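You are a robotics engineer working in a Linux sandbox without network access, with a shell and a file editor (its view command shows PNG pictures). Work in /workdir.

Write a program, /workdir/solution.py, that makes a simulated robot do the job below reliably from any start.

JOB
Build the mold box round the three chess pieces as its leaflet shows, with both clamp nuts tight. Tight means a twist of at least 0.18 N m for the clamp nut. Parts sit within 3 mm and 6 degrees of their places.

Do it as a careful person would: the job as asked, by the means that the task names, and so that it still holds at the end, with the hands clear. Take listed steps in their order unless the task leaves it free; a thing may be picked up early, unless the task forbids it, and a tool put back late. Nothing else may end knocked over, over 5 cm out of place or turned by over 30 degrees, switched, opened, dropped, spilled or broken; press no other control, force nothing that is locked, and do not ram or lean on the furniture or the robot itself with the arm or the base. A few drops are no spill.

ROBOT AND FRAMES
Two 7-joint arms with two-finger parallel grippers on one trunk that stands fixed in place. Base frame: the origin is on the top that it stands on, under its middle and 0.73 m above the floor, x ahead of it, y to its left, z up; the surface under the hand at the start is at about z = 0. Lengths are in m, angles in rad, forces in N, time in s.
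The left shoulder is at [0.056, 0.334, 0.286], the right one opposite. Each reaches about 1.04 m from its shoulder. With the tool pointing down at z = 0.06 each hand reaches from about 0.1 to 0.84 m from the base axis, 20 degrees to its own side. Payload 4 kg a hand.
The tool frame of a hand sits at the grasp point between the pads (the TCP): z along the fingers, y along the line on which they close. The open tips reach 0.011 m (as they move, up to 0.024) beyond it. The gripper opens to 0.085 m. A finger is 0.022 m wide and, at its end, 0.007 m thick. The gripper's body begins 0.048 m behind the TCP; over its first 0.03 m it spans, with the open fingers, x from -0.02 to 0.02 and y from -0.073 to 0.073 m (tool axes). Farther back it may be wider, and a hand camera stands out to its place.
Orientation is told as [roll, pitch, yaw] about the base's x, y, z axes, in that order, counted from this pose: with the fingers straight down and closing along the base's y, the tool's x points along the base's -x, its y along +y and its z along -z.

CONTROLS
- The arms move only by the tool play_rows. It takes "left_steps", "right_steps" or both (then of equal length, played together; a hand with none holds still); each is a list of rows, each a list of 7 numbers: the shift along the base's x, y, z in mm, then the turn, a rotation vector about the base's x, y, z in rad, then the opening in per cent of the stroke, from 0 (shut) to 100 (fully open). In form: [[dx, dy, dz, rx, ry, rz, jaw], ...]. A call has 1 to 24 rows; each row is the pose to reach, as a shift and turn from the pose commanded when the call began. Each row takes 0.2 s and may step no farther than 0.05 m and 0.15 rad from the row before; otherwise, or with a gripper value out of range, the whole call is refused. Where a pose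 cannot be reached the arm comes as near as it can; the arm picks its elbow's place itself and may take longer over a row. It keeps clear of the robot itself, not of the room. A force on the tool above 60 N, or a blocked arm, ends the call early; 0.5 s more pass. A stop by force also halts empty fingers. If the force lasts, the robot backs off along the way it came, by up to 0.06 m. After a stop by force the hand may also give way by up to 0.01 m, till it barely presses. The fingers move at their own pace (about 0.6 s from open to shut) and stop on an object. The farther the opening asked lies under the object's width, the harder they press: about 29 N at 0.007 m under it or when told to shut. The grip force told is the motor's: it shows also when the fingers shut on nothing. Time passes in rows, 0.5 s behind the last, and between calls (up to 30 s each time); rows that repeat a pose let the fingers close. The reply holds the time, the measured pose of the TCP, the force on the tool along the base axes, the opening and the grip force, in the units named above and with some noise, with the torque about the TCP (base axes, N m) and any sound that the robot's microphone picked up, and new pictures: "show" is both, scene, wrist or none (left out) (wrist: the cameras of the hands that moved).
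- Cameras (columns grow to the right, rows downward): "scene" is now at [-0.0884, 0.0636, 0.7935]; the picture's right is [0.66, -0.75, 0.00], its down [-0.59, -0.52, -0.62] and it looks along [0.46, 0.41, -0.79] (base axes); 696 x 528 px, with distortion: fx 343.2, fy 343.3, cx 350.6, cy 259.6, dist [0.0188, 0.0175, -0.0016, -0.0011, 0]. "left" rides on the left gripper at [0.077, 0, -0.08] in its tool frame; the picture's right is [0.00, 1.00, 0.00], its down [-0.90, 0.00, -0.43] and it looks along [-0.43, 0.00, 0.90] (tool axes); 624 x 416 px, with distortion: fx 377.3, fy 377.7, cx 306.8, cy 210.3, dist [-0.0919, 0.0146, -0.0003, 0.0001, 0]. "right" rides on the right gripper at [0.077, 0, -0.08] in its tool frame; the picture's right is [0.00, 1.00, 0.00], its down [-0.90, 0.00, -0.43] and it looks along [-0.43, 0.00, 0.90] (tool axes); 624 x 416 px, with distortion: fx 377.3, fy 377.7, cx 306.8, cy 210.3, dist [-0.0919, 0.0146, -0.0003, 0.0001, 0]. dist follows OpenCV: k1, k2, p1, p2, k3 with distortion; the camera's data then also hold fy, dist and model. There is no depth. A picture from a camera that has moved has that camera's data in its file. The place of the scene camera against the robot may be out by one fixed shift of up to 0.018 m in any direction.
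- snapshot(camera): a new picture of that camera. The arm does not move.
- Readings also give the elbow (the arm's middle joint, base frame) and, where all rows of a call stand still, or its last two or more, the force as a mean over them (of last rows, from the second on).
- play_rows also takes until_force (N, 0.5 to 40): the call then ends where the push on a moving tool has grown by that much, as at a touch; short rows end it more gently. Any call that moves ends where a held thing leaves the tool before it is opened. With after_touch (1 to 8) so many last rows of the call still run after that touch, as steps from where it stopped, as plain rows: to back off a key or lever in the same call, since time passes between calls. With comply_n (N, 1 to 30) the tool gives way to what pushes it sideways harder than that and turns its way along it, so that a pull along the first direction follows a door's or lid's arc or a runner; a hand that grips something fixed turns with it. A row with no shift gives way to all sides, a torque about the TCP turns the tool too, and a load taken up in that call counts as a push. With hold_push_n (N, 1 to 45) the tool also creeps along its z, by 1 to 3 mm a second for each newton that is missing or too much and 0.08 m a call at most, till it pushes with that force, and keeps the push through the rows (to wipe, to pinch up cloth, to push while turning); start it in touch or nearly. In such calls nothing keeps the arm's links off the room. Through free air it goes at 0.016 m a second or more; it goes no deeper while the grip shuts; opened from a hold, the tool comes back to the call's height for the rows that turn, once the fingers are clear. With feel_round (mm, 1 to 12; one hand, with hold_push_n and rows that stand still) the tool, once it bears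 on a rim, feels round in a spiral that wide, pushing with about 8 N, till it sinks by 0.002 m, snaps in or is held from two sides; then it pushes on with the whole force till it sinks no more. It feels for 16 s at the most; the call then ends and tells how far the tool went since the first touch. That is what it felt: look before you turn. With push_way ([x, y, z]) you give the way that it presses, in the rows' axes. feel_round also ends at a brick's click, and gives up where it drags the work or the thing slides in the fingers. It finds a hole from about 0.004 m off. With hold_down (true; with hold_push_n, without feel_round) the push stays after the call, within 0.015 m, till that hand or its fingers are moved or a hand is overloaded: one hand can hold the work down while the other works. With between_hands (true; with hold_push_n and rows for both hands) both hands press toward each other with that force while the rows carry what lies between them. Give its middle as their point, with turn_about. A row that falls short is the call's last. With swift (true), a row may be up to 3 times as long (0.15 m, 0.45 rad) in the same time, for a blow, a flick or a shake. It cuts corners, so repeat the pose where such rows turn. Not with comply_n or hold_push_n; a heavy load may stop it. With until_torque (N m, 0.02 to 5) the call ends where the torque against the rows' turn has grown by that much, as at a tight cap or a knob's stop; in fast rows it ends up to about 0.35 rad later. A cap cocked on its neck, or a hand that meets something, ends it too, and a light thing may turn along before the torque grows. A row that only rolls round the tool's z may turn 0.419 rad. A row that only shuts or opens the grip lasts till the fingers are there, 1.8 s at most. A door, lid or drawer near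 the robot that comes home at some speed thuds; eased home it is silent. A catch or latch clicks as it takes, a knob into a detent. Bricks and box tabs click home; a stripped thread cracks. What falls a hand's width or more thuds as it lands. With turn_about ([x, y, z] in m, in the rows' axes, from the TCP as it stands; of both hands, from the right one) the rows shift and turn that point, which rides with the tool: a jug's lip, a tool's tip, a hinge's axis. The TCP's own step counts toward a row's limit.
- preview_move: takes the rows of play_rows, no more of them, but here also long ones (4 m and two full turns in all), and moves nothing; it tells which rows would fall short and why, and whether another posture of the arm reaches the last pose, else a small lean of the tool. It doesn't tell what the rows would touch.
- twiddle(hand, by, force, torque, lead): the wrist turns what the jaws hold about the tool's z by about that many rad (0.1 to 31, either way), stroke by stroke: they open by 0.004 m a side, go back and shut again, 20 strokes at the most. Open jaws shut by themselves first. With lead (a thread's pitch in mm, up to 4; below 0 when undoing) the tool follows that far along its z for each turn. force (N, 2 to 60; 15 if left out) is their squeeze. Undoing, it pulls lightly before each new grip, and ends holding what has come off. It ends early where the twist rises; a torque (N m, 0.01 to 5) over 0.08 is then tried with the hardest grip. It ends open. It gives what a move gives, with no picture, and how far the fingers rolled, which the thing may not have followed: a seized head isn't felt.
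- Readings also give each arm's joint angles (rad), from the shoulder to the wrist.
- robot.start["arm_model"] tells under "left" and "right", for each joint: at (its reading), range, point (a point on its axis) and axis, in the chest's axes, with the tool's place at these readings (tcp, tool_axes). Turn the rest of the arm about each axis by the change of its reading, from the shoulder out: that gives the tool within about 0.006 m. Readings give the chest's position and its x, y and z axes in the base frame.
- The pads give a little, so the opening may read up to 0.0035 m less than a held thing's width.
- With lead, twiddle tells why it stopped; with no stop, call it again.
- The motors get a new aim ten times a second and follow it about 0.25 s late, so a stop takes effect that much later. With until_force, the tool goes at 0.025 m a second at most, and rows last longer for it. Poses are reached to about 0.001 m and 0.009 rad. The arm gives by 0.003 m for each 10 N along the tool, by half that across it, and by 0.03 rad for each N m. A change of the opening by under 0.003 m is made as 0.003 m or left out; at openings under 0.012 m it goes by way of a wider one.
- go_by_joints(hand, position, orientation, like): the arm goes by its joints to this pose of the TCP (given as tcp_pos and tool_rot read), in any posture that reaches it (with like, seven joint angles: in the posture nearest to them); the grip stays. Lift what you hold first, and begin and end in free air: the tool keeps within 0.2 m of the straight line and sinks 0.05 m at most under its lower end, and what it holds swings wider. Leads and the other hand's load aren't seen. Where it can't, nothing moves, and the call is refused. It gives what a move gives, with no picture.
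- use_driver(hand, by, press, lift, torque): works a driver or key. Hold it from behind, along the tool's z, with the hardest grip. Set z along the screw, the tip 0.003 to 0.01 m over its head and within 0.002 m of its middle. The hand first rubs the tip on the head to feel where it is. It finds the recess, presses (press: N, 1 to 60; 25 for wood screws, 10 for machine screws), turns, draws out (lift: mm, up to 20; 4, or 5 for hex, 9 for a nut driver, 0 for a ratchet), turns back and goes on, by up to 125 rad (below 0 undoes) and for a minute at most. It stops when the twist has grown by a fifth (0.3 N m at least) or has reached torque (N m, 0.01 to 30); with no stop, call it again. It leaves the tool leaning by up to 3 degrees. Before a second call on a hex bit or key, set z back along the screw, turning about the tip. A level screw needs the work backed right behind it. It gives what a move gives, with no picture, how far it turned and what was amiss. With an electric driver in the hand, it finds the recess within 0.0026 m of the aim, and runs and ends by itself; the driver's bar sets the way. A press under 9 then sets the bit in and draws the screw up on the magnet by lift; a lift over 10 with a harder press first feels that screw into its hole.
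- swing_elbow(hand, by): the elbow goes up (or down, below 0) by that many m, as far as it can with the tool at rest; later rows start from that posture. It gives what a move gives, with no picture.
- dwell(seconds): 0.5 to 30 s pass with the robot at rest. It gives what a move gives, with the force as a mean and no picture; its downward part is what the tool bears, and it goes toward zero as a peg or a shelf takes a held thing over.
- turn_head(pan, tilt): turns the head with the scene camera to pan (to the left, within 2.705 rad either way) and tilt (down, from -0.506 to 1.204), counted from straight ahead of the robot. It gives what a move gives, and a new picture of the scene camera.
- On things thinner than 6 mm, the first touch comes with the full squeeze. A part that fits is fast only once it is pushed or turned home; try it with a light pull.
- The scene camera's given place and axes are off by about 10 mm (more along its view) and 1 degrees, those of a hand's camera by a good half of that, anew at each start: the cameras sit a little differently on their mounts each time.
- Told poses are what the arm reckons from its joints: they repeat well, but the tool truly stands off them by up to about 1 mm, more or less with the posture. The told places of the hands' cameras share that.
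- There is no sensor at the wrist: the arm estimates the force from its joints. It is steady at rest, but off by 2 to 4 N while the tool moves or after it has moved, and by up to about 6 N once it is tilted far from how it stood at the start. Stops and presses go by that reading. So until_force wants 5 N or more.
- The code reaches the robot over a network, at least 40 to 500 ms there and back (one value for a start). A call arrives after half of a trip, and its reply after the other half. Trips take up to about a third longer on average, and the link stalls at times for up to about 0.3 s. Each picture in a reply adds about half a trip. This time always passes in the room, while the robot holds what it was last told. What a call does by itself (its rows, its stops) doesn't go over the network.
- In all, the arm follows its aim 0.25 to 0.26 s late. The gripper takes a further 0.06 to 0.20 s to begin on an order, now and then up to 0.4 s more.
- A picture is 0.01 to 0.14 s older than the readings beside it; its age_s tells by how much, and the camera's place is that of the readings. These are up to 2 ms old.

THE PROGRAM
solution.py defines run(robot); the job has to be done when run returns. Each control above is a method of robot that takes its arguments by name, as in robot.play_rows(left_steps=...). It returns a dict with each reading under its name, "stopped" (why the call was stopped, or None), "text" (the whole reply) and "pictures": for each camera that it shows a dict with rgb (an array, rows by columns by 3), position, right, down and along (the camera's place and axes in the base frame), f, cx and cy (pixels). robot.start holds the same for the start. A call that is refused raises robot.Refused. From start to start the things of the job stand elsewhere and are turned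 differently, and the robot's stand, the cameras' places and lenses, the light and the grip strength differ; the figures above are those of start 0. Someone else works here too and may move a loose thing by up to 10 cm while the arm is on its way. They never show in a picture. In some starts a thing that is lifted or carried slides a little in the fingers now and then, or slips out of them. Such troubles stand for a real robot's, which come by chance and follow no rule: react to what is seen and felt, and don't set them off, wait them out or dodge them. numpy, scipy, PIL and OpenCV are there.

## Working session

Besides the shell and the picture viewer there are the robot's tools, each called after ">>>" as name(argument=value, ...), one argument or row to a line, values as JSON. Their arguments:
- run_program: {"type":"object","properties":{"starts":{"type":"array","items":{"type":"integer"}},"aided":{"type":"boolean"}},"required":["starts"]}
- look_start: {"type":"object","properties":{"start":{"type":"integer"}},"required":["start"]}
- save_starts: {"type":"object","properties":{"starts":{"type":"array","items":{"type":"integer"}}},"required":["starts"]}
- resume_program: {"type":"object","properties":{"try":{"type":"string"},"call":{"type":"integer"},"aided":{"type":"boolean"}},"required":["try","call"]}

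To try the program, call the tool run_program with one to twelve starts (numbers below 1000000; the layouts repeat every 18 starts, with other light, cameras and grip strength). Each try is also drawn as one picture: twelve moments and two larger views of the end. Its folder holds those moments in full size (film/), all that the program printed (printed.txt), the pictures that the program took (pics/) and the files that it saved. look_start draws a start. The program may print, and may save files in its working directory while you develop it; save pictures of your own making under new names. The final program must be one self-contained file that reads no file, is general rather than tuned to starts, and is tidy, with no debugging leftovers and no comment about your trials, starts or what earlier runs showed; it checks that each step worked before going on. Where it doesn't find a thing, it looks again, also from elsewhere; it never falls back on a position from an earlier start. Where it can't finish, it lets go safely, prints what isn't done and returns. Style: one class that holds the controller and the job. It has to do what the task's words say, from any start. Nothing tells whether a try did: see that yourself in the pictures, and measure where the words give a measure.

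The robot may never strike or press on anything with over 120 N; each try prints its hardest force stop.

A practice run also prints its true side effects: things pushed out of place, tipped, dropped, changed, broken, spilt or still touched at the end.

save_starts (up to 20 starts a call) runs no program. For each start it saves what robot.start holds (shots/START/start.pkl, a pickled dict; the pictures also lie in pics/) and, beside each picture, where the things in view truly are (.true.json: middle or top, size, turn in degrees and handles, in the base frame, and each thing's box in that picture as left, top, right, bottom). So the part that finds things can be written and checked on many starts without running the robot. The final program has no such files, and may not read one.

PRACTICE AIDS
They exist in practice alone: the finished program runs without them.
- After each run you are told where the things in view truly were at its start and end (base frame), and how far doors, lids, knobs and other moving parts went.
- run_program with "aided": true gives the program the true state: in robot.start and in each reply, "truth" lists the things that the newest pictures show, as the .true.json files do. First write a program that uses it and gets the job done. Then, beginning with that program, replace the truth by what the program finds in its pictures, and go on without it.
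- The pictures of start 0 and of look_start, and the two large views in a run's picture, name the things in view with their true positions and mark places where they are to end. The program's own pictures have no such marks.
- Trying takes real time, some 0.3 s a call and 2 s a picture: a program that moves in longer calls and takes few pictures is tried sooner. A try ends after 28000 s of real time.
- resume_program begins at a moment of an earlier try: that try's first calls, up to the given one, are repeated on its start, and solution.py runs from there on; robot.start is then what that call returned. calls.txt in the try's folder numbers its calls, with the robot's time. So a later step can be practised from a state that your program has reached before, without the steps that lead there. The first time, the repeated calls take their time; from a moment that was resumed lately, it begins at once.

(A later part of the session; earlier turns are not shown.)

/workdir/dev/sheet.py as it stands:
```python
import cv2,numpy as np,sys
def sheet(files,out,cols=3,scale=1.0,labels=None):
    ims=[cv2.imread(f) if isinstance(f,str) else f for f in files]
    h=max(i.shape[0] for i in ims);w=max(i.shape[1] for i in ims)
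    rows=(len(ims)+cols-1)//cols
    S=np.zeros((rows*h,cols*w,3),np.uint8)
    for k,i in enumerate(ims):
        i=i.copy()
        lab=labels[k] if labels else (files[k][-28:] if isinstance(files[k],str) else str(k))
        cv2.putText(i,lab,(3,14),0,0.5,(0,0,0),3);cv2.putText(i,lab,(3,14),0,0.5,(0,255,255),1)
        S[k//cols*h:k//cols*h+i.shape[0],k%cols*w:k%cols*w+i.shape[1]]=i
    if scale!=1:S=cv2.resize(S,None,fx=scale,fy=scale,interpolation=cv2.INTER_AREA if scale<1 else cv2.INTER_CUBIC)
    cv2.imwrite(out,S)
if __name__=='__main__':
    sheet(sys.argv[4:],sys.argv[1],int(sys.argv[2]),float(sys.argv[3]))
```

```bash
cd /workdir; cat dev/hook.py dev/lib.py dev/build.sh; ls runs runs/006_start7 | head -120
```

```text
# ======== DEV HOOK (not part of the final program) ========
import time as _time, traceback as _tb, pickle as _pickle
np.set_printoptions(precision=3, suppress=True, linewidth=200)
_NAMES = {"base": "mold base", "rook": "resin rook", "bishop": "resin bishop", "pawn": "resin pawn", "post": "corner post",
          "frame": "top frame", "nut": "clamp nut", "long wall": "long wall", "short wall": "short wall", "leaflet": "leaflet"}
def _show(pose):
    return f'{np.round(pose[:3,3]*1000,1)} {np.round(np.degrees(Rotation.from_matrix(pose[:3,:3]).as_euler("xyz")),1)}'
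_S = SimpleNamespace(job=None, n=0, truth={}, view=0, cpu=_time.process_time(), drawn=0)
def _log(*a):
    print(f'[{_S.n:3d} t{_S.job.readings["t"]:.0f} c{_time.process_time()-_S.cpu:.0f}]', *a, flush=True)
class _Robot:
    def __init__(s, r): s.r = r; s.start = r.start; s.Refused = r.Refused; s.note(r.start)
    def note(s, reply):
        if reply.get("truth"): _S.truth = reply["truth"]
    def __getattr__(s, name):
        def f(**k):
            _S.n += 1
            reply = getattr(s.r, name)(**k); s.note(reply)
            if reply.get("stopped") : 
                h = k.get("hand") or ("left" if "left_steps" in k else "right")
                _log("   stopped", name, reply["stopped"], reply.get(h + "_tcp_pos"), reply.get(h + "_ft_force"), reply.get(h + "_gripper_width"))
            return reply
        return f
def _err(thing, pose=None):
    pose = thing.pose if pose is None else pose
    m = carry(pose, KINDS[thing.kind].middle)
    ts = [t for t in _S.truth if t["name"] == _NAMES.get(thing.kind)]
    if thing.kind == "leaflet": m = carry(pose, (0, 0.0965, 0.1325))
    if not ts: return ""
    t = min(ts, key=lambda t: np.linalg.norm(m - t["centre"]))
    return f'err {np.round((m - t["centre"]) * 1000, 1)} yaw {(np.degrees(yaw_of(pose)) - t["yaw"] + 180) % 360 - 180:.0f} tilt {t["tilt"]}'
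def _draw(view, bodies, name, others=()):
    im = cv2.resize(np.clip(view.rgb[..., ::-1], 0, 255).astype("u1"), None, fx=1.5, fy=1.5, interpolation=cv2.INTER_CUBIC)
    for k, (m, p) in enumerate(bodies):
        for q in outline(view, m, p, list(others) + bodies[:k] + bodies[k+1:]).pixels:
            cv2.circle(im, tuple(np.round((q + 0.5) * 1.5 - 0.5).astype(int)), 1, (0, 0, 255), -1)
    cv2.imwrite(f"d{_S.n:03d}_{name}.jpg", im)
def _wrap(name, after):
    old = getattr(MoldBoxBuilder, name)
    def new(self, *a, **k):
        t = _time.process_time(); r = old(self, *a, **k); _S.cpu += _time.process_time() - _time.process_time()
        after(self, r, *a, **k); return r
    setattr(MoldBoxBuilder, name, new)
def _things(self, *a, **k):
    for t in self.things: _log("  ", t.kind, _show(t.pose), t.sure, _err(t))
_wrap("get_bearings", lambda s, r: (_log("mounts", {h: _show(m) for h, m in s.mounts.items()}), _things(s)))
_wrap("survey", _things)
_wrap("find_base", lambda s, r, v: _log("find_base", v.camera, _show(r.pose), round(r.support, 2), r.count, round(r.miss, 2)))
_wrap("unwind", lambda s, r, h, g: _log("unwind", h, s.joints(h)))
_wrap("travel", lambda s, r, h, g: _log("travel", h, np.round(g[:3, 3], 3), np.round(tool_angles(g), 2), "J", np.round(s.joints(h), 2)))
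_wrap("plan", lambda s, r, parts, t: _log("plan", parts[0].kind, r and (round(r.cost, 2), r.name, np.round(r.part.pose[:2, 3], 3), r.seat and r.seat.pose[:2, 3])))
_wrap("measure", lambda s, r, p, v: (_log("measure", p.kind, r, _show(p.pose), _err(p)), _draw(v, [body_of(p)], "measure", s.bodies(p))))
_wrap("pick", lambda s, r, p: _log("picked", p.part.kind, "width", s.width(p.hand), "grip", _show(p.part.grip)))
_wrap("feel_grip", lambda s, r, h, v: (_log("  grip", _show(s.load.grip), round(r.support, 2), r.count, round(r.miss, 2), "w", s.width(h), _err(s.load, r.pose)),
      _draw(v, [(KINDS[s.load.kind].mesh, r.pose), body_of(s.base)], "grip", s.bodies(s.base))))
_wrap("fit_base", lambda s, r, *a: s.mounts and _log("  base", _show(r.pose), round(r.support, 2), r.count, round(r.miss, 2), _err(s.base, r.pose)))
_wrap("insert", lambda s, r, p: _log("inserted", p.part.kind, r, s.readings[p.hand + "_ft_force"]))
_wrap("fill", lambda s, r, seats: _log("filled", [(t["name"], np.round(1000 * carry(inverse(s.base.pose), t["centre"]), 1), t["tilt"], t["foot_top_z"]) for t in _S.truth if t["name"] == _NAMES[seats[0].kind]]))
_look = MoldBoxBuilder.look
def _looked(self, camera, picture=None):
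    view = _look(self, camera, picture)
    state = dict(n=_S.n, camera=camera, pose=view.pose, told=view.told, cast=np.median(self.casts[camera], axis=0), things=[dict(vars(t)) for t in self.things],
                 load=self.load and dict(vars(self.load)), tool=camera in HANDS and self.tool(camera), width=camera in HANDS and self.width(camera), truth=_S.truth)
    with open("looks.pkl", "ab") as f: _pickle.dump(state, f)
    return view
MoldBoxBuilder.look = _looked
def run(robot):
    _S.job = MoldBoxBuilder(_Robot(robot))
    try: _S.job.run()
    except Exception: _tb.print_exc(file=__import__("sys").stdout)
    _log("end")
import glob,json,pickle,sys,time
sys.path.insert(0,'/workdir/dev')
exec(''.join(open(f).read() for f in sorted(glob.glob('/workdir/src/*.py'))))
from sheet import sheet
np.set_printoptions(precision=4,suppress=True,linewidth=200)
def load_pic(path):
    p=json.load(open(path[:-4]+'.json')); p['rgb']=cv2.imread(path)[...,::-1].copy(); return p
def draw(view,bodies,others=(),scale=2,crop=False,size=400):
    os_=[outline(view,m,p,list(others)) for m,p in bodies]
    px=np.vstack([o.pixels for o in os_]+[np.zeros((0,2))])
    im=np.clip(view.rgb[...,::-1],0,255).astype('u1')
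    if crop and len(px):
        c=(px.max(0)+px.min(0))/2; s=max(40,np.ptp(px,axis=0).max()*0.6); scale=size/2/s
        im=cv2.warpAffine(im,np.array([[scale,0,size/2-c[0]*scale],[0,scale,size/2-c[1]*scale]]),(size,size),flags=cv2.INTER_CUBIC); px=(px-c)*scale+size/2
    else:
        im=cv2.resize(im,None,fx=scale,fy=scale,interpolation=cv2.INTER_CUBIC); px=(px+0.5)*scale-0.5
    for p in px: cv2.circle(im,tuple(np.round(p).astype(int)),1 if scale>1.3 else 0,(0,0,255),-1)
    return im
def show(pose): return f'{np.round(pose[:3,3]*1000,1)} {np.round(np.degrees(Rotation.from_matrix(pose[:3,:3]).as_euler("xyz")),1)}'
def load_view(path):
    p=load_pic(path); return view_of(p,colour_cast(p['rgb']))
def load_looks(run):
    """views with the job's state at each look of a run"""
    out=[]; f=open(f'/workdir/runs/{run}/looks.pkl','rb')
    pics=sorted(glob.glob(f'/workdir/runs/{run}/pics/*.png'))
    pics=[p for p in pics if not p.split('/')[-1].startswith('000_')]
    while True:
        try: out.append(pickle.load(f))
        except EOFError: break
    for s,p in zip(out,pics): s['file']=p
    return out
def view_at(s):
    v=view_of(load_pic(s['file']),s['cast']); v.pose=s['pose']; v.camera=s['camera']
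    assert np.abs(v.told-s['told']).max()<1e-3
    if s['camera'] in HANDS: v.fingers=[(finger_mesh(s['width']),s['tool'])]
    return v
def job_at(s,start=7):
    J=MoldBoxBuilder(SimpleNamespace(start=pickle.load(open(f'/workdir/shots/{start%18}/start.pkl','rb'))))
    J.things=[SimpleNamespace(**t) for t in s['things']]; J.base=(J.known('base')+[None])[0]
    if s['camera'] in HANDS:
        h=s['camera']; J.active=h; J.load=s['load'] and SimpleNamespace(**s['load'])
        J.readings[h+'_tcp_pos']=s['tool'][:3,3]; J.readings[h+'_tool_rot']=tool_angles(s['tool']); J.readings[h+'_gripper_width']=s['width']
    return J
#!/bin/bash
cd /workdir; cat src/*.py > solution.py; for h in "$@"; do cat dev/$h >> solution.py; done; python3 -c "import ast;ast.parse(open('solution.py').read())"
runs:
002_start1
003_start7
004_start7
005_start7
006_start7

runs/006_start7:
calls.txt
d090_measure.jpg
d097_grip.jpg
d099_grip.jpg
d111_measure.jpg
d119_grip.jpg
d121_grip.jpg
d129_measure.jpg
d136_grip.jpg
d138_grip.jpg
d145_measure.jpg
d153_grip.jpg
d155_grip.jpg
d168_measure.jpg
d175_grip.jpg
d177_grip.jpg
d186_measure.jpg
d193_grip.jpg
d195_grip.jpg
d203_measure.jpg
d210_grip.jpg
d212_grip.jpg
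d220_measure.jpg
d227_grip.jpg
d229_grip.jpg
d236_measure.jpg
d243_grip.jpg
d245_grip.jpg
d252_measure.jpg
d259_grip.jpg
d261_grip.jpg
d268_measure.jpg
d275_grip.jpg
d277_grip.jpg
d284_measure.jpg
d291_grip.jpg
d293_grip.jpg
d304_measure.jpg
d306_measure.jpg
film
film.png
looks.pkl
pics
printed.txt
solution.py
```

```bash
cd /workdir; grep -v "travel\|unwind\|find_base" runs/006_start7/printed.txt | cut -c1-260 | head -190
```

```text
[ 39 t111 c10] mounts {'left': '[ 6.3 -2.8 12.6] [ 0.3 -0.  -0.1]', 'right': '[-1.9  4.4 -7.5] [-0.4  0.4  0.2]'}
[ 39 t111 c10]    leaflet [480.  -8.   0.] [  0.   0. -84.] False err [-17.    0.1  -0.5] yaw 4 tilt 0
[ 39 t111 c10]    leaflet [ 468. -608.    0.] [  0.   0. -88.] False err [ -28.6 -606.6   -0.5] yaw 0 tilt 0
[ 39 t111 c10]    base [377.6  14.8   0. ] [   0.     0.  -100.4] False err [-0.4 -0.2 -0.5] yaw -0 tilt 0
[ 83 t204 c23]    leaflet [497.3  -3.    0.5] [  2.7   0.3 -87.6] False 
[ 83 t204 c23]    leaflet [ 481.7 -632.     0.8] [ -2.3  -0.6 -90.1] False 
[ 83 t204 c23]    base [377.6  14.8   0. ] [   0.     0.  -100.4] False err [-0.4 -0.2 -0.5] yaw -0 tilt 0
[ 83 t204 c23]    frame [229.8  28.9  10.2] [ 0.1  0.1 89.9] False err [-0.2 -1.1 -1.8] yaw 180 tilt 0
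[ 83 t204 c23]    rack [374.9 263.9   0. ] [-0.   0.  -0.1] False 
[ 83 t204 c23]    short wall [374.8 203.5   4. ] [-0.   0.  -0.2] False err [-0.2 -1.5 -0. ] yaw -0 tilt 0
[ 83 t204 c23]    long wall [374.9 243.5   4. ] [-0.   0.  -0.2] False err [-0.1 -1.5 -0. ] yaw -0 tilt 0
[ 83 t204 c23]    short wall [375.1 283.5   4. ] [-0.   0.  -0.2] False err [ 0.1 -1.5 -0. ] yaw -0 tilt 0
[ 83 t204 c23]    long wall [375.2 323.5   4. ] [-0.   0.  -0.2] False err [ 0.2 -1.5 -0. ] yaw -0 tilt 0
[ 83 t204 c23]    post [ 305.6 -139.7   -0. ] [   0.     0.  -130.7] False err [ 0.6  0.3 -0.7] yaw 0 tilt 0
[ 83 t204 c23]    post [ 217.8 -114.     0. ] [ 0.  -0.  90.9] False err [-0.2 -0.  -0.6] yaw -0 tilt 0
[ 83 t204 c23]    pawn [ 355.5 -145.    -0. ] [-0.  0. -0.] True err [-0.5 -0.   0.2] yaw -154 tilt 0
[ 83 t204 c23]    rook [ 155.4 -149.4   -0. ] [ 0. -0.  0.] False err [ 0.4  1.6 -1.5] yaw -108 tilt 0
[ 83 t204 c23]    bishop [232.8 292.4  -0.1] [ 0. -0. -0.] False err [-185.2  605.4   -0.6] yaw -27 tilt 0
[ 83 t204 c23]    post [ 282.6 -241.6   -0. ] [-0.  -0.  36.3] False err [ 0.5 -1.6 -0.7] yaw 1 tilt 0
[ 83 t204 c23]    rook [104.5 -16.8  -0. ] [-0.  0. -0.] False err [-50.5 134.2  -1.5] yaw -108 tilt 0
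[ 83 t204 c23]    post [ 194.4 -235.4   -0. ] [ 0.  -0.  -7.7] False err [-0.6 -0.4 -0.7] yaw 0 tilt 0
[ 83 t204 c23]    bishop [ 417.4 -314.6   -0. ] [ 0. -0.  0.] False err [-0.6 -1.6 -0.5] yaw -27 tilt 0
[ 83 t204 c23]    nut [ 309.9 -631.2    0. ] [ 0.  0. -0.] False err [ 203.9 -616.2    0. ] yaw 118 tilt 0
[ 83 t204 c23]    nut [ 309.1 -700.6   -0. ] [-0.  0. -0.] False err [ 203.1 -685.6   -0. ] yaw 118 tilt 0
[ 83 t204 c25] plan rook (np.float64(1.01), ('left', np.float64(0.0), 4), array([ 0.155, -0.149]), array([-0.039,  0.   ]))
[ 90 t226 c26] measure rook True [ 155.2 -150.1   -0. ] [ 0. -0. -0.] err [ 0.2  0.9 -1.5] yaw -108 tilt 0
[ 90 t226 c27] plan rook (np.float64(0.56), ('left', np.float64(0.0), 4), array([ 0.155, -0.15 ]), array([-0.039,  0.   ]))
[ 95 t240 c27] picked rook width 0.0268 grip [-0.5 -0.1 54.8] [ 179.7   -0.  -119.9]
[ 97 t243 c27]   grip [-1.7  0.  58.7] [ 179.2   -0.8 -119.8] 0.69 172 0.66 w 0.0268 err [ 0.9  2.1 -5.5] yaw -108 tilt 0
[ 97 t243 c27]   base [377.7  16.2  -0. ] [  -0.     0.  -100.4] 1.0 287 0.14 err [-0.3  1.2 -0.5] yaw -0 tilt 0
[ 99 t246 c28]   grip [-2.5  0.3 60.1] [ 180.    -1.2 -119.9] 0.68 205 0.77 w 0.0268 err [ 0.8  2.5 -7. ] yaw -108 tilt 1
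[ 99 t246 c28]   base [377.7  15.7  -0.3] [  -0.1    0.1 -100.4] 0.97 321 0.2 err [-0.2  0.7 -0.8] yaw -0 tilt 0
[101 t249 c28] inserted rook -0.0003841465839645314 [0.7, 3.1, 4.2]
[104 t253 c28]   base [377.8  16.   -0. ] [  -0.     0.1 -100.4] 0.99 294 0.17 err [-0.2  1.  -0.5] yaw -0 tilt 0
[104 t253 c28] filled [('resin rook', array([-37.7,   0.4,  36. ]), 0, [0.011, 0.06])]
[104 t253 c30] plan bishop (np.float64(1.03), ('right', np.float64(0.0), 17), array([ 0.417, -0.315]), array([0.002, 0.   ]))
[111 t276 c31] measure bishop True [ 417.4 -314.9   -0. ] [-0. -0. -0.] err [-0.6 -1.9 -0.5] yaw -27 tilt 0
[111 t276 c32] plan bishop (np.float64(0.67), ('right', np.float64(0.0), 17), array([ 0.417, -0.315]), array([0.002, 0.   ]))
[116 t288 c32] picked bishop width 0.0176 grip [ 0.2 -0.  50.3] [-179.9   -0.1   75.2]
[119 t293 c32]   grip [-0.1  0.4 52.3] [179.9  -0.4  75.4] 0.9 105 0.29 w 0.0176 err [-0.5 -1.7 -2. ] yaw -28 tilt 0
[119 t293 c32]   base [377.4  13.3   0.4] [  -0.    -0.  -100.4] 1.0 248 0.15 err [-0.6 -1.7 -0.1] yaw -0 tilt 0
[121 t296 c32]   grip [-0.8  0.4 53.9] [-179.9   -0.4   75.7] 0.79 104 0.68 w 0.0176 err [-0.4 -3.3 -3.4] yaw -28 tilt 0
[121 t296 c32]   base [377.6  13.2  -0.4] [  -0.     0.1 -100.4] 0.94 248 0.21 err [-0.4 -1.8 -0.9] yaw -0 tilt 0
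[123 t299 c32] inserted bishop -0.0017352913817882815 [-0.4, 0.3, -2.5]
[126 t303 c32]   base [377.5  13.3  -0.1] [  -0.     0.1 -100.4] 1.0 242 0.19 err [-0.5 -1.9 -0.6] yaw -0 tilt 0
[126 t303 c32] filled [('resin bishop', array([-0.6, -0.7, 39. ]), 0, [0.011, 0.066])]
[126 t303 c35] plan pawn (np.float64(0.99), ('right', np.float64(0.0), 21), array([ 0.355, -0.145]), array([0.039, 0.   ]))
[129 t309 c35] measure pawn True [ 356.2 -146.    -0. ] [-0. -0. -0.] err [ 0.2 -1.   0.2] yaw -154 tilt 0
[129 t309 c37] plan pawn (np.float64(0.94), ('right', np.float64(0.0), 21), array([ 0.356, -0.146]), array([0.039, 0.   ]))
[134 t323 c37] picked pawn width 0.0176 grip [ 0.4  0.2 44.8] [179.9  -0.1 135.3]
[136 t326 c37]   grip [-0.4  0.  46.5] [178.9   0.7 135.3] 1.0 96 0.17 w 0.0176 err [ 0.2 -1.2 -2. ] yaw -153 tilt 0
[136 t326 c38]   base [377.8  13.2  -0.1] [  -0.     0.  -100.4] 0.97 224 0.19 err [-0.2 -1.8 -0.6] yaw -0 tilt 0
[138 t329 c38]   grip [-0.6  0.4 47.2] [179.7  -0.  135.3] 0.81 94 0.5 w 0.0176 err [ 0.6 -2.8 -2.3] yaw -154 tilt 1
[138 t329 c38]   base [377.7  13.3  -0.5] [  -0.1    0.1 -100.3] 0.91 215 0.32 err [-0.2 -1.8 -1. ] yaw -0 tilt 0
[140 t332 c38] inserted pawn -0.000600875366659627 [0.7, 0.7, 0.7]
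[143 t336 c38]   base [377.4  13.3  -0.2] [  -0.     0.1 -100.4] 0.91 216 0.31 err [-0.6 -1.8 -0.7] yaw -0 tilt 0
[143 t336 c38] filled [('resin pawn', array([37. , -0.8, 33. ]), 0, [0.011, 0.056])]
[143 t336 c39] plan post (np.float64(0.91), ('right', np.float64(0.0), 0), array([ 0.306, -0.141]), array([ 0.068, -0.036]))
[145 t340 c39] measure post True [ 304.9 -140.7    0. ] [   0.     0.  -131.2] err [-0.1 -0.7 -0.6] yaw -0 tilt 0
[145 t340 c40] plan post (np.float64(0.91), ('right', np.float64(0.0), 0), array([ 0.305, -0.141]), array([ 0.068, -0.036]))
[150 t352 c40] picked post width 0.02 grip [-0.7  0.2 69.6] [-180.    -0.  -179.9]
[153 t358 c40]   grip [ 0.2 -0.3 69.3] [179.7   0.8 179.9] 1.0 106 0.11 w 0.02 err [-0.6 -0.5 -0.2] yaw -0 tilt 0
[153 t358 c40]   base [378.4  14.3  -0.3] [  -0.1   -0.1 -100.3] 0.9 306 0.33 err [ 0.5 -0.7 -0.8] yaw -0 tilt 0
[155 t361 c40]   grip [-0.2 -0.6 70. ] [179.6   0.9 179.7] 0.99 135 0.17 w 0.02 err [-0.4 -0.4 -1.1] yaw -0 tilt 1
[155 t361 c41]   base [378.4  14.6  -0.6] [  -0.2   -0.1 -100.4] 0.94 247 0.33 err [ 0.6 -0.4 -1.1] yaw -0 tilt 0
[157 t365 c41] inserted post 0.00158712637493523 [-1.1, -1.0, 6.2]
[160 t368 c41]   base [378.6  14.6  -0.5] [  -0.1   -0.1 -100.3] 0.95 299 0.32 err [ 0.7 -0.3 -1. ] yaw -0 tilt 0
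[160 t368 c41] filled [('corner post', array([ 67.4, -37.1,  43. ]), 0, [0.008, 0.077]), ('corner post', array([ 278.5, -135.8,   35. ]), 0, [0.0, 0.069]), ('corner post', array([ 155.4, -134.9,   35. ]), 0, [0.0, 0.069]), ('corner post', array([267.8, -49.3, 
[160 t368 c42] plan post (np.float64(1.07), ('left', np.float64(0.0), 1), array([ 0.218, -0.115]), array([0.068, 0.036]))
[168 t393 c43] measure post True [ 218.1 -114.4   -0. ] [ 0.  -0.  91.3] err [ 0.1 -0.4 -0.7] yaw 0 tilt 0
[168 t393 c43] plan post (np.float64(0.63), ('left', np.float64(0.0), 1), array([ 0.218, -0.114]), array([0.068, 0.036]))
[173 t406 c43] picked post width 0.02 grip [-0.1  0.1 69.8] [-179.8    0.1  -89.9]
[175 t408 c43]   grip [-0.2  0.3 69.5] [-179.     0.3  -89.4] 0.88 164 0.34 w 0.02 err [ 0.7 -0.4 -0.7] yaw -1 tilt 0
[175 t408 c43]   base [377.2  15.1  -0.2] [   0.    -0.1 -100.4] 0.95 306 0.26 err [-0.9  0.2 -0.7] yaw -0 tilt 0
[177 t412 c43]   grip [-0.6 -0.2 70.3] [-179.4    0.1  -89.2] 0.98 122 0.19 w 0.02 err [-0.6  0.4 -1.1] yaw -1 tilt 1
[177 t412 c43]   base [377.1  15.4  -0.1] [  -0.    -0.  -100.4] 0.91 207 0.38 err [-0.9  0.4 -0.6] yaw -0 tilt 0
[179 t415 c43] inserted post 0.0014938091801038056 [-0.4, 1.4, 5.2]
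[182 t419 c44]   base [377.4  15.3  -0.1] [   0.1   -0.  -100.4] 0.89 257 0.38 err [-0.7  0.3 -0.6] yaw -0 tilt 0
[182 t419 c44] filled [('corner post', array([ 67.8, -35.8,  43. ]), 0, [0.008, 0.077]), ('corner post', array([ 279.1, -134.2,   35. ]), 0, [0.0, 0.069]), ('corner post', array([67.8, 36.4, 43. ]), 0, [0.008, 0.077]), ('corner post', array([268.3, -47.8,  35.
[182 t419 c44] plan post (np.float64(0.95), ('left', np.float64(0.0), 0), array([ 0.282, -0.24 ]), array([-0.068,  0.036]))
[186 t428 c44] measure post True [ 282.7 -240.3   -0. ] [-0.  -0.  35.4] err [ 0.7 -0.3 -0.7] yaw 0 tilt 0
[186 t428 c45] plan post (np.float64(0.83), ('left', np.float64(0.0), 0), array([ 0.283, -0.24 ]), array([-0.068,  0.036]))
[191 t440 c45] picked post width 0.02 grip [ 0.4  0.5 68.9] [-179.8   -0.1 -180. ]
[193 t445 c45]   grip [ 0.5  0.3 69.9] [-179.6   -0.1 -179.2] 0.96 166 0.25 w 0.02 err [-0.7 -0.2 -1. ] yaw -0 tilt 1
[193 t445 c45]   base [377.   15.3   0. ] [   0.     0.  -100.3] 0.88 274 0.42 err [-1.   0.3 -0.5] yaw -0 tilt 0
[195 t449 c45]   grip [ 0.4  0.4 69.4] [-179.8    0.5 -179.6] 0.99 165 0.11 w 0.02 err [ 0.1  0.4 -0.6] yaw -0 tilt 0
[195 t449 c45]   base [376.7  15.4  -0.1] [  -0.1   -0.  -100.3] 0.71 201 0.72 err [-1.2  0.4 -0.6] yaw -0 tilt 0
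[197 t452 c45] inserted post 0.0014003073354055956 [-0.4, 1.2, 4.8]
[200 t456 c45]   base [376.9  15.4  -0.3] [  -0.    -0.  -100.3] 0.84 261 0.49 err [-1.1  0.4 -0.8] yaw -0 tilt 0
[200 t456 c45] filled [('corner post', array([ 67.8, -35.3,  43. ]), 0, [0.008, 0.077]), ('corner post', array([ 279. , -134.1,   35. ]), 0, [0.0, 0.069]), ('corner post', array([67.9, 36.8, 43. ]), 0, [0.008, 0.077]), ('corner post', array([-68.2,  36.4,  43.
[200 t456 c46] plan post (np.float64(1.13), ('left', np.float64(0.0), 2), array([ 0.195, -0.234]), array([-0.068, -0.036]))
[203 t461 c46] measure post True [ 194.7 -234.4    0. ] [ 0.  -0.  -7.7] err [-0.3  0.6 -0.6] yaw 0 tilt 0
[203 t461 c46] plan post (np.float64(1.09), ('left', np.float64(0.0), 2), array([ 0.195, -0.234]), array([-0.068, -0.036]))
[208 t473 c46] picked post width 0.02 grip [-0.4 -0.8 70.1] [-179.6   -0.2    0.1]
[210 t477 c46]   grip [ 0.  -0.4 68.7] [-179.3    0.4    0.2] 0.72 166 0.59 w 0.02 err [-0.2 -0.4  0.5] yaw -0 tilt 1
[210 t477 c46]   base [377.5  16.4  -0.3] [  -0.    -0.  -100.5] 0.97 147 0.18 err [-0.5  1.5 -0.8] yaw -0 tilt 0
[212 t480 c47]   grip [-0.5 -0.7 70.3] [-179.3   -0.7    0.4] 0.86 167 0.38 w 0.02 err [ 0.5 -0.3 -1.1] yaw 0 tilt 0
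[212 t480 c47]   base [377.6  16.   -0.5] [  -0.1   -0.  -100.5] 0.92 180 0.3 err [-0.3  1.  -1. ] yaw -0 tilt 0
[214 t483 c47] inserted post 0.0020438813274606116 [0.8, 2.0, 6.4]
[217 t487 c47]   base [377.5  16.   -0.9] [  -0.    -0.  -100.4] 0.92 170 0.29 err [-0.5  1.  -1.4] yaw -0 tilt 0
[217 t487 c47] filled [('corner post', array([ 68.6, -35.6,  43. ]), 0, [0.008, 0.077]), ('corner post', array([-67.5, -36.3,  43. ]), 0, [0.008, 0.077]), ('corner post', array([68.5, 36.5, 43. ]), 0, [0.008, 0.077]), ('corner post', array([-67.6,  35.9,  43. 
[217 t487 c48] plan short wall (np.float64(2.02), ('left', np.float64(0.0), 1), array([0.375, 0.204]), array([0.068, 0.   ]))
[220 t494 c48] measure short wall True [376.7 205.3   4. ] [ 0.4  0.  -0.3] err [1.7 0.  0. ] yaw -0 tilt 0
[220 t494 c49] plan short wall (np.float64(2.0), ('left', np.float64(0.0), 1), array([0.377, 0.205]), array([0.068, 0.   ]))
[225 t506 c49] picked short wall width 0.0048 grip [-0.3  0.7 72.3] [179.8  -0.    0.1]
[227 t509 c49]   grip [-3.2  0.5 75.3] [179.7  -1.   -0. ] 0.87 155 0.44 w 0.0048 err [-0.8  0.1 -3.6] yaw -0 tilt 1
[227 t509 c49]   base [377.   15.1   0.1] [   0.     0.  -100.4] 0.83 282 0.44 err [-1.   0.1 -0.4] yaw -0 tilt 0
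[229 t511 c49]   grip [-2.9 -0.9 75.5] [180.   -1.4   2. ] 0.76 152 0.58 w 0.0048 err [-0.5  1.8 -3.3] yaw -2 tilt 1
[229 t511 c49]   base [377.1  15.    0.1] [   0.     0.  -100.4] 0.81 268 0.52 err [-0.9  0.  -0.4] yaw -0 tilt 0
[231 t518 c50] inserted short wall -0.0007168492806372689 [1.7, 4.0, 0.8]
[234 t522 c50]   base [376.8  15.1  -0.4] [   0.     0.  -100.5] 0.77 224 0.64 err [-1.2  0.1 -0.9] yaw -0 tilt 0
[234 t522 c50] filled [('short wall', array([-265.1,  -50.8,   35. ]), 0, [0.004, 0.066]), ('short wall', array([68.1,  0.5, 47. ]), 0, [0.016, 0.078])]
[234 t522 c50] plan short wall (np.float64(2.07), ('left', np.float64(0.0), 1), array([0.375, 0.284]), array([-0.068,  0.   ]))
[236 t525 c51] measure short wall True [376.3 285.6   4. ] [ 0.8  0.  -0. ] err [ 1.3  0.2 -0. ] yaw -0 tilt 0
[236 t525 c51] plan short wall (np.float64(2.07), ('left', np.float64(0.0), 1), array([0.376, 0.286]), array([-0.068,  0.   ]))
[241 t538 c51] picked short wall width 0.0048 grip [ 0.   0.7 72.4] [179.7   0.4  -0.2]
[243 t540 c51]   grip [-2.9  0.3 75. ] [179.7  -0.7  -0.1] 0.9 156 0.38 w 0.0048 err [-1.   0.2 -3.3] yaw -0 tilt 0
[243 t540 c51]   base [376.7  15.5   0.3] [   0.    -0.1 -100.4] 0.87 279 0.47 err [-1.3  0.5 -0.2] yaw -0 tilt 0
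[245 t542 c51]   grip [-2.6 -1.  75. ] [180.   -1.4   2.1] 0.76 154 0.6 w 0.0048 err [-0.3  1.6 -2.6] yaw -2 tilt 1
[245 t542 c52]   base [376.8  15.7  -0. ] [   0.1   -0.  -100.5] 0.83 258 0.44 err [-1.3  0.8 -0.5] yaw -1 tilt 0
[247 t549 c52] inserted short wall -7.544124075400949e-05 [0.1, 0.5, 1.3]
[250 t552 c52]   base [376.5  15.9  -0.6] [   0.     0.  -100.5] 0.85 229 0.46 err [-1.6  0.8 -1.1] yaw -1 tilt 0
[250 t552 c52] filled [('short wall', array([-67.5,   1.3,  47. ]), 0, [0.016, 0.078]), ('short wall', array([68.8,  1.1, 47. ]), 0, [0.016, 0.078])]
[250 t552 c52] plan long wall (np.float64(0.97), ('left', np.float64(0.0), 1), array([0.375, 0.244]), array([0.   , 0.036]))
[252 t555 c52] measure long wall True [376.  245.2   3.8] [ 0.2  0.  -0.2] err [ 1.   0.1 -0.2] yaw -0 tilt 0
[252 t555 c53] plan long wall (np.float64(0.96), ('left', np.float64(0.0), 1), array([0.376, 0.245]), array([0.   , 0.036]))
[257 t567 c53] picked long wall width 0.0048 grip [ 0.  -0.1 69.2] [-180.    -0.2   -0.3]
[259 t571 c53]   grip [-1.6 -0.2 76.4] [-179.4   -1.7   -0. ] 0.86 281 0.48 w 0.0048 err [ 0.2  0.4 -7.6] yaw 0 tilt 0
[259 t571 c53]   base [377.8  16.    0.2] [   0.     0.  -100.4] 0.71 182 0.74 err [-0.2  1.  -0.3] yaw -0 tilt 0
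[261 t573 c53]   grip [-3.3 -1.2 79.9] [-179.    -2.2    0.1] 0.9 278 0.44 w 0.0048 err [  0.3   0.5 -11.3] yaw -0 tilt 2
[261 t573 c53]   base [378.   16.5   0.3] [   0.     0.  -100.4] 0.76 164 0.55 err [-0.   1.5 -0.2] yaw -0 tilt 0
[263 t580 c53] inserted long wall -0.0015579586005196877 [0.8, 0.2, -1.6]
[266 t584 c54]   base [378.5  19.9   0.2] [   0.    -0.  -100.4] 0.8 161 0.49 err [ 0.5  5.  -0.3] yaw -0 tilt 0
[266 t584 c54] filled [('long wall', array([-299.5,  -58.4,   35. ]), 0, [0.004, 0.066]), ('long wall', array([ 3.7, 34.7, 47. ]), 0, [0.016, 0.078])]
[266 t584 c54] plan long wall (np.float64(1.08), ('left', np.float64(0.0), 1), array([0.375, 0.324]), array([ 0.   , -0.036]))
[268 t588 c54] measure long wall True [376.5 324.3   3.9] [-0.2  0.  -0.2] err [ 1.5 -0.6 -0.1] yaw -0 tilt 0
[268 t588 c54] plan long wall (np.float64(1.03), ('left', np.float64(0.0), 1), array([0.376, 0.324]), array([ 0.   , -0.036]))
[273 t600 c54] picked long wall width 0.0048 grip [-0.1 -0.3 68.9] [-179.7    0.3    0.1]
[275 t604 c54]   grip [-2.7  0.  71.2] [-178.9   -1.4   -0.3] 0.85 261 0.42 w 0.0048 err [-0.8  0.6 -2.4] yaw 0 tilt 0
[275 t604 c55]   base [377.8  16.    0.3] [   0.     0.  -100.5] 0.74 154 0.6 err [-0.2  1.  -0.2] yaw -0 tilt 0
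[277 t606 c55]   grip [-2.5 -0.2 71.6] [-178.8   -2.    -0. ] 0.89 278 0.32 w 0.0048 err [-0.6  0.2 -2.5] yaw 0 tilt 2
[277 t606 c55]   base [377.8  16.1  -0.2] [  -0.     0.1 -100.5] 0.86 131 0.38 err [-0.2  1.  -0.7] yaw -0 tilt 0
[279 t613 c55] inserted long wall 0.0012965321628175264 [0.1, 0.1, 4.7]
[282 t616 c55]   base [377.5  16.1  -0.4] [  -0.1    0.1 -100.5] 0.86 122 0.4 err [-0.4  1.1 -0.9] yaw -0 tilt 0
[282 t616 c55] filled [('long wall', array([  0.5, -35. ,  47. ]), 0, [0.016, 0.078]), ('long wall', array([-0.2, 35. , 47. ]), 0, [0.016, 0.078])]
[282 t616 c57] plan frame (np.float64(0.99), ('left', np.float64(0.0), 2), array([0.23 , 0.029]), array([0., 0.]))
[284 t620 c57] measure frame True [230.   30.    9.9] [-0.1 -0.2 89.8] err [-0.   0.  -2.1] yaw 180 tilt 0
[284 t620 c59] plan frame (np.float64(0.98), ('left', np.float64(0.0), 2), array([0.23, 0.03]), array([0., 0.]))
[289 t633 c59] picked frame width 0.016 grip [ -0.3 -40.4  21.6] [179.9  -0.  179.8]
[291 t636 c59]   grip [ -0.6 -39.8  21.3] [179.9   0.1 180. ] 0.86 152 0.35 w 0.016 err [-0.6  0.2 -1.4] yaw -180 tilt 0
[291 t636 c59]   base [378.   17.8   0.4] [  -0.    -0.  -100.5] 0.82 77 0.43 err [-0.   2.8 -0.1] yaw -1 tilt 0
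[293 t638 c59]   grip [ -0.3 -40.2  21.4] [179.7   0.6 180. ] 0.87 151 0.35 w 0.016 err [-0.3  0.4 -2. ] yaw 180 tilt 0
[293 t638 c59]   base [378.6  18.3   1.2] [   0.     0.  -100.5] 0.82 76 0.48 err [0.6 3.3 0.7] yaw -0 tilt 0
[295 t642 c59] inserted frame 0.0010481087213200964 [-0.6, -1.6, 2.5]
[298 t646 c60]   base [377.9  17.3   0.2] [  -0.    -0.  -100.7] 0.76 120 0.6 err [-0.1  1.3 -0.3] yaw 0 tilt 0
[298 t646 c60] filled [('top frame', array([ 1.3,  0.4, 82. ]), 0, [0.078, 0.086])]
[298 t646 c64] plan nut (np.float64(1.67), ('right', np.float64(0.0), 7), array([ 0.309, -0.701]), array([0.102, 0.   ]))
[304 t666 c65] measure nut False [ 309.1 -700.6   -0. ] [-0.  0. -0.] err [ 203.1 -685.6   -0. ] yaw 118 tilt 0
[304 t666 c68] plan nut (np.float64(1.39), ('right', np.float64(0.0), 8), array([ 0.313, -0.604]), array([0.102, 0.   ]))
[306 t672 c68] measure nut False [ 313.3 -603.8   -0. ] [-0. -0.  0.] err [ 207.3 -588.8   -0. ] yaw 118 tilt 0
[306 t672 c70] plan nut None
Traceback (most recent call last):
  File "solution.py", line 1475, in run
    try: _S.job.run()
         ~~~~~~~~~~^^
  File "solution.py", line 1399, in run
    self.fill([seat for seat in free if seat.kind == free[0].kind])
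    ~~~~~~~~~^^^^^^^^^^^^^^^^^^^^^^^^^^^^^^^^^^^^^^^^^^^^^^^^^^^^^^
  File "solution.py", line 1447, in new
    t = _time.process_time(); r = old(self, *a, **k); _S.cpu += _time.process_time() - _time.process_time()
                                  ~~~^^^^^^^^^^^^^^^
  File "solution.py", line 1375, in fill
    plan = self.approach(seats)
  File "solution.py", line 1299, in approach
    raise RuntimeError(f"no way to take the {name}")
RuntimeError: no way to take the nut
[306 t672 c70] end
```

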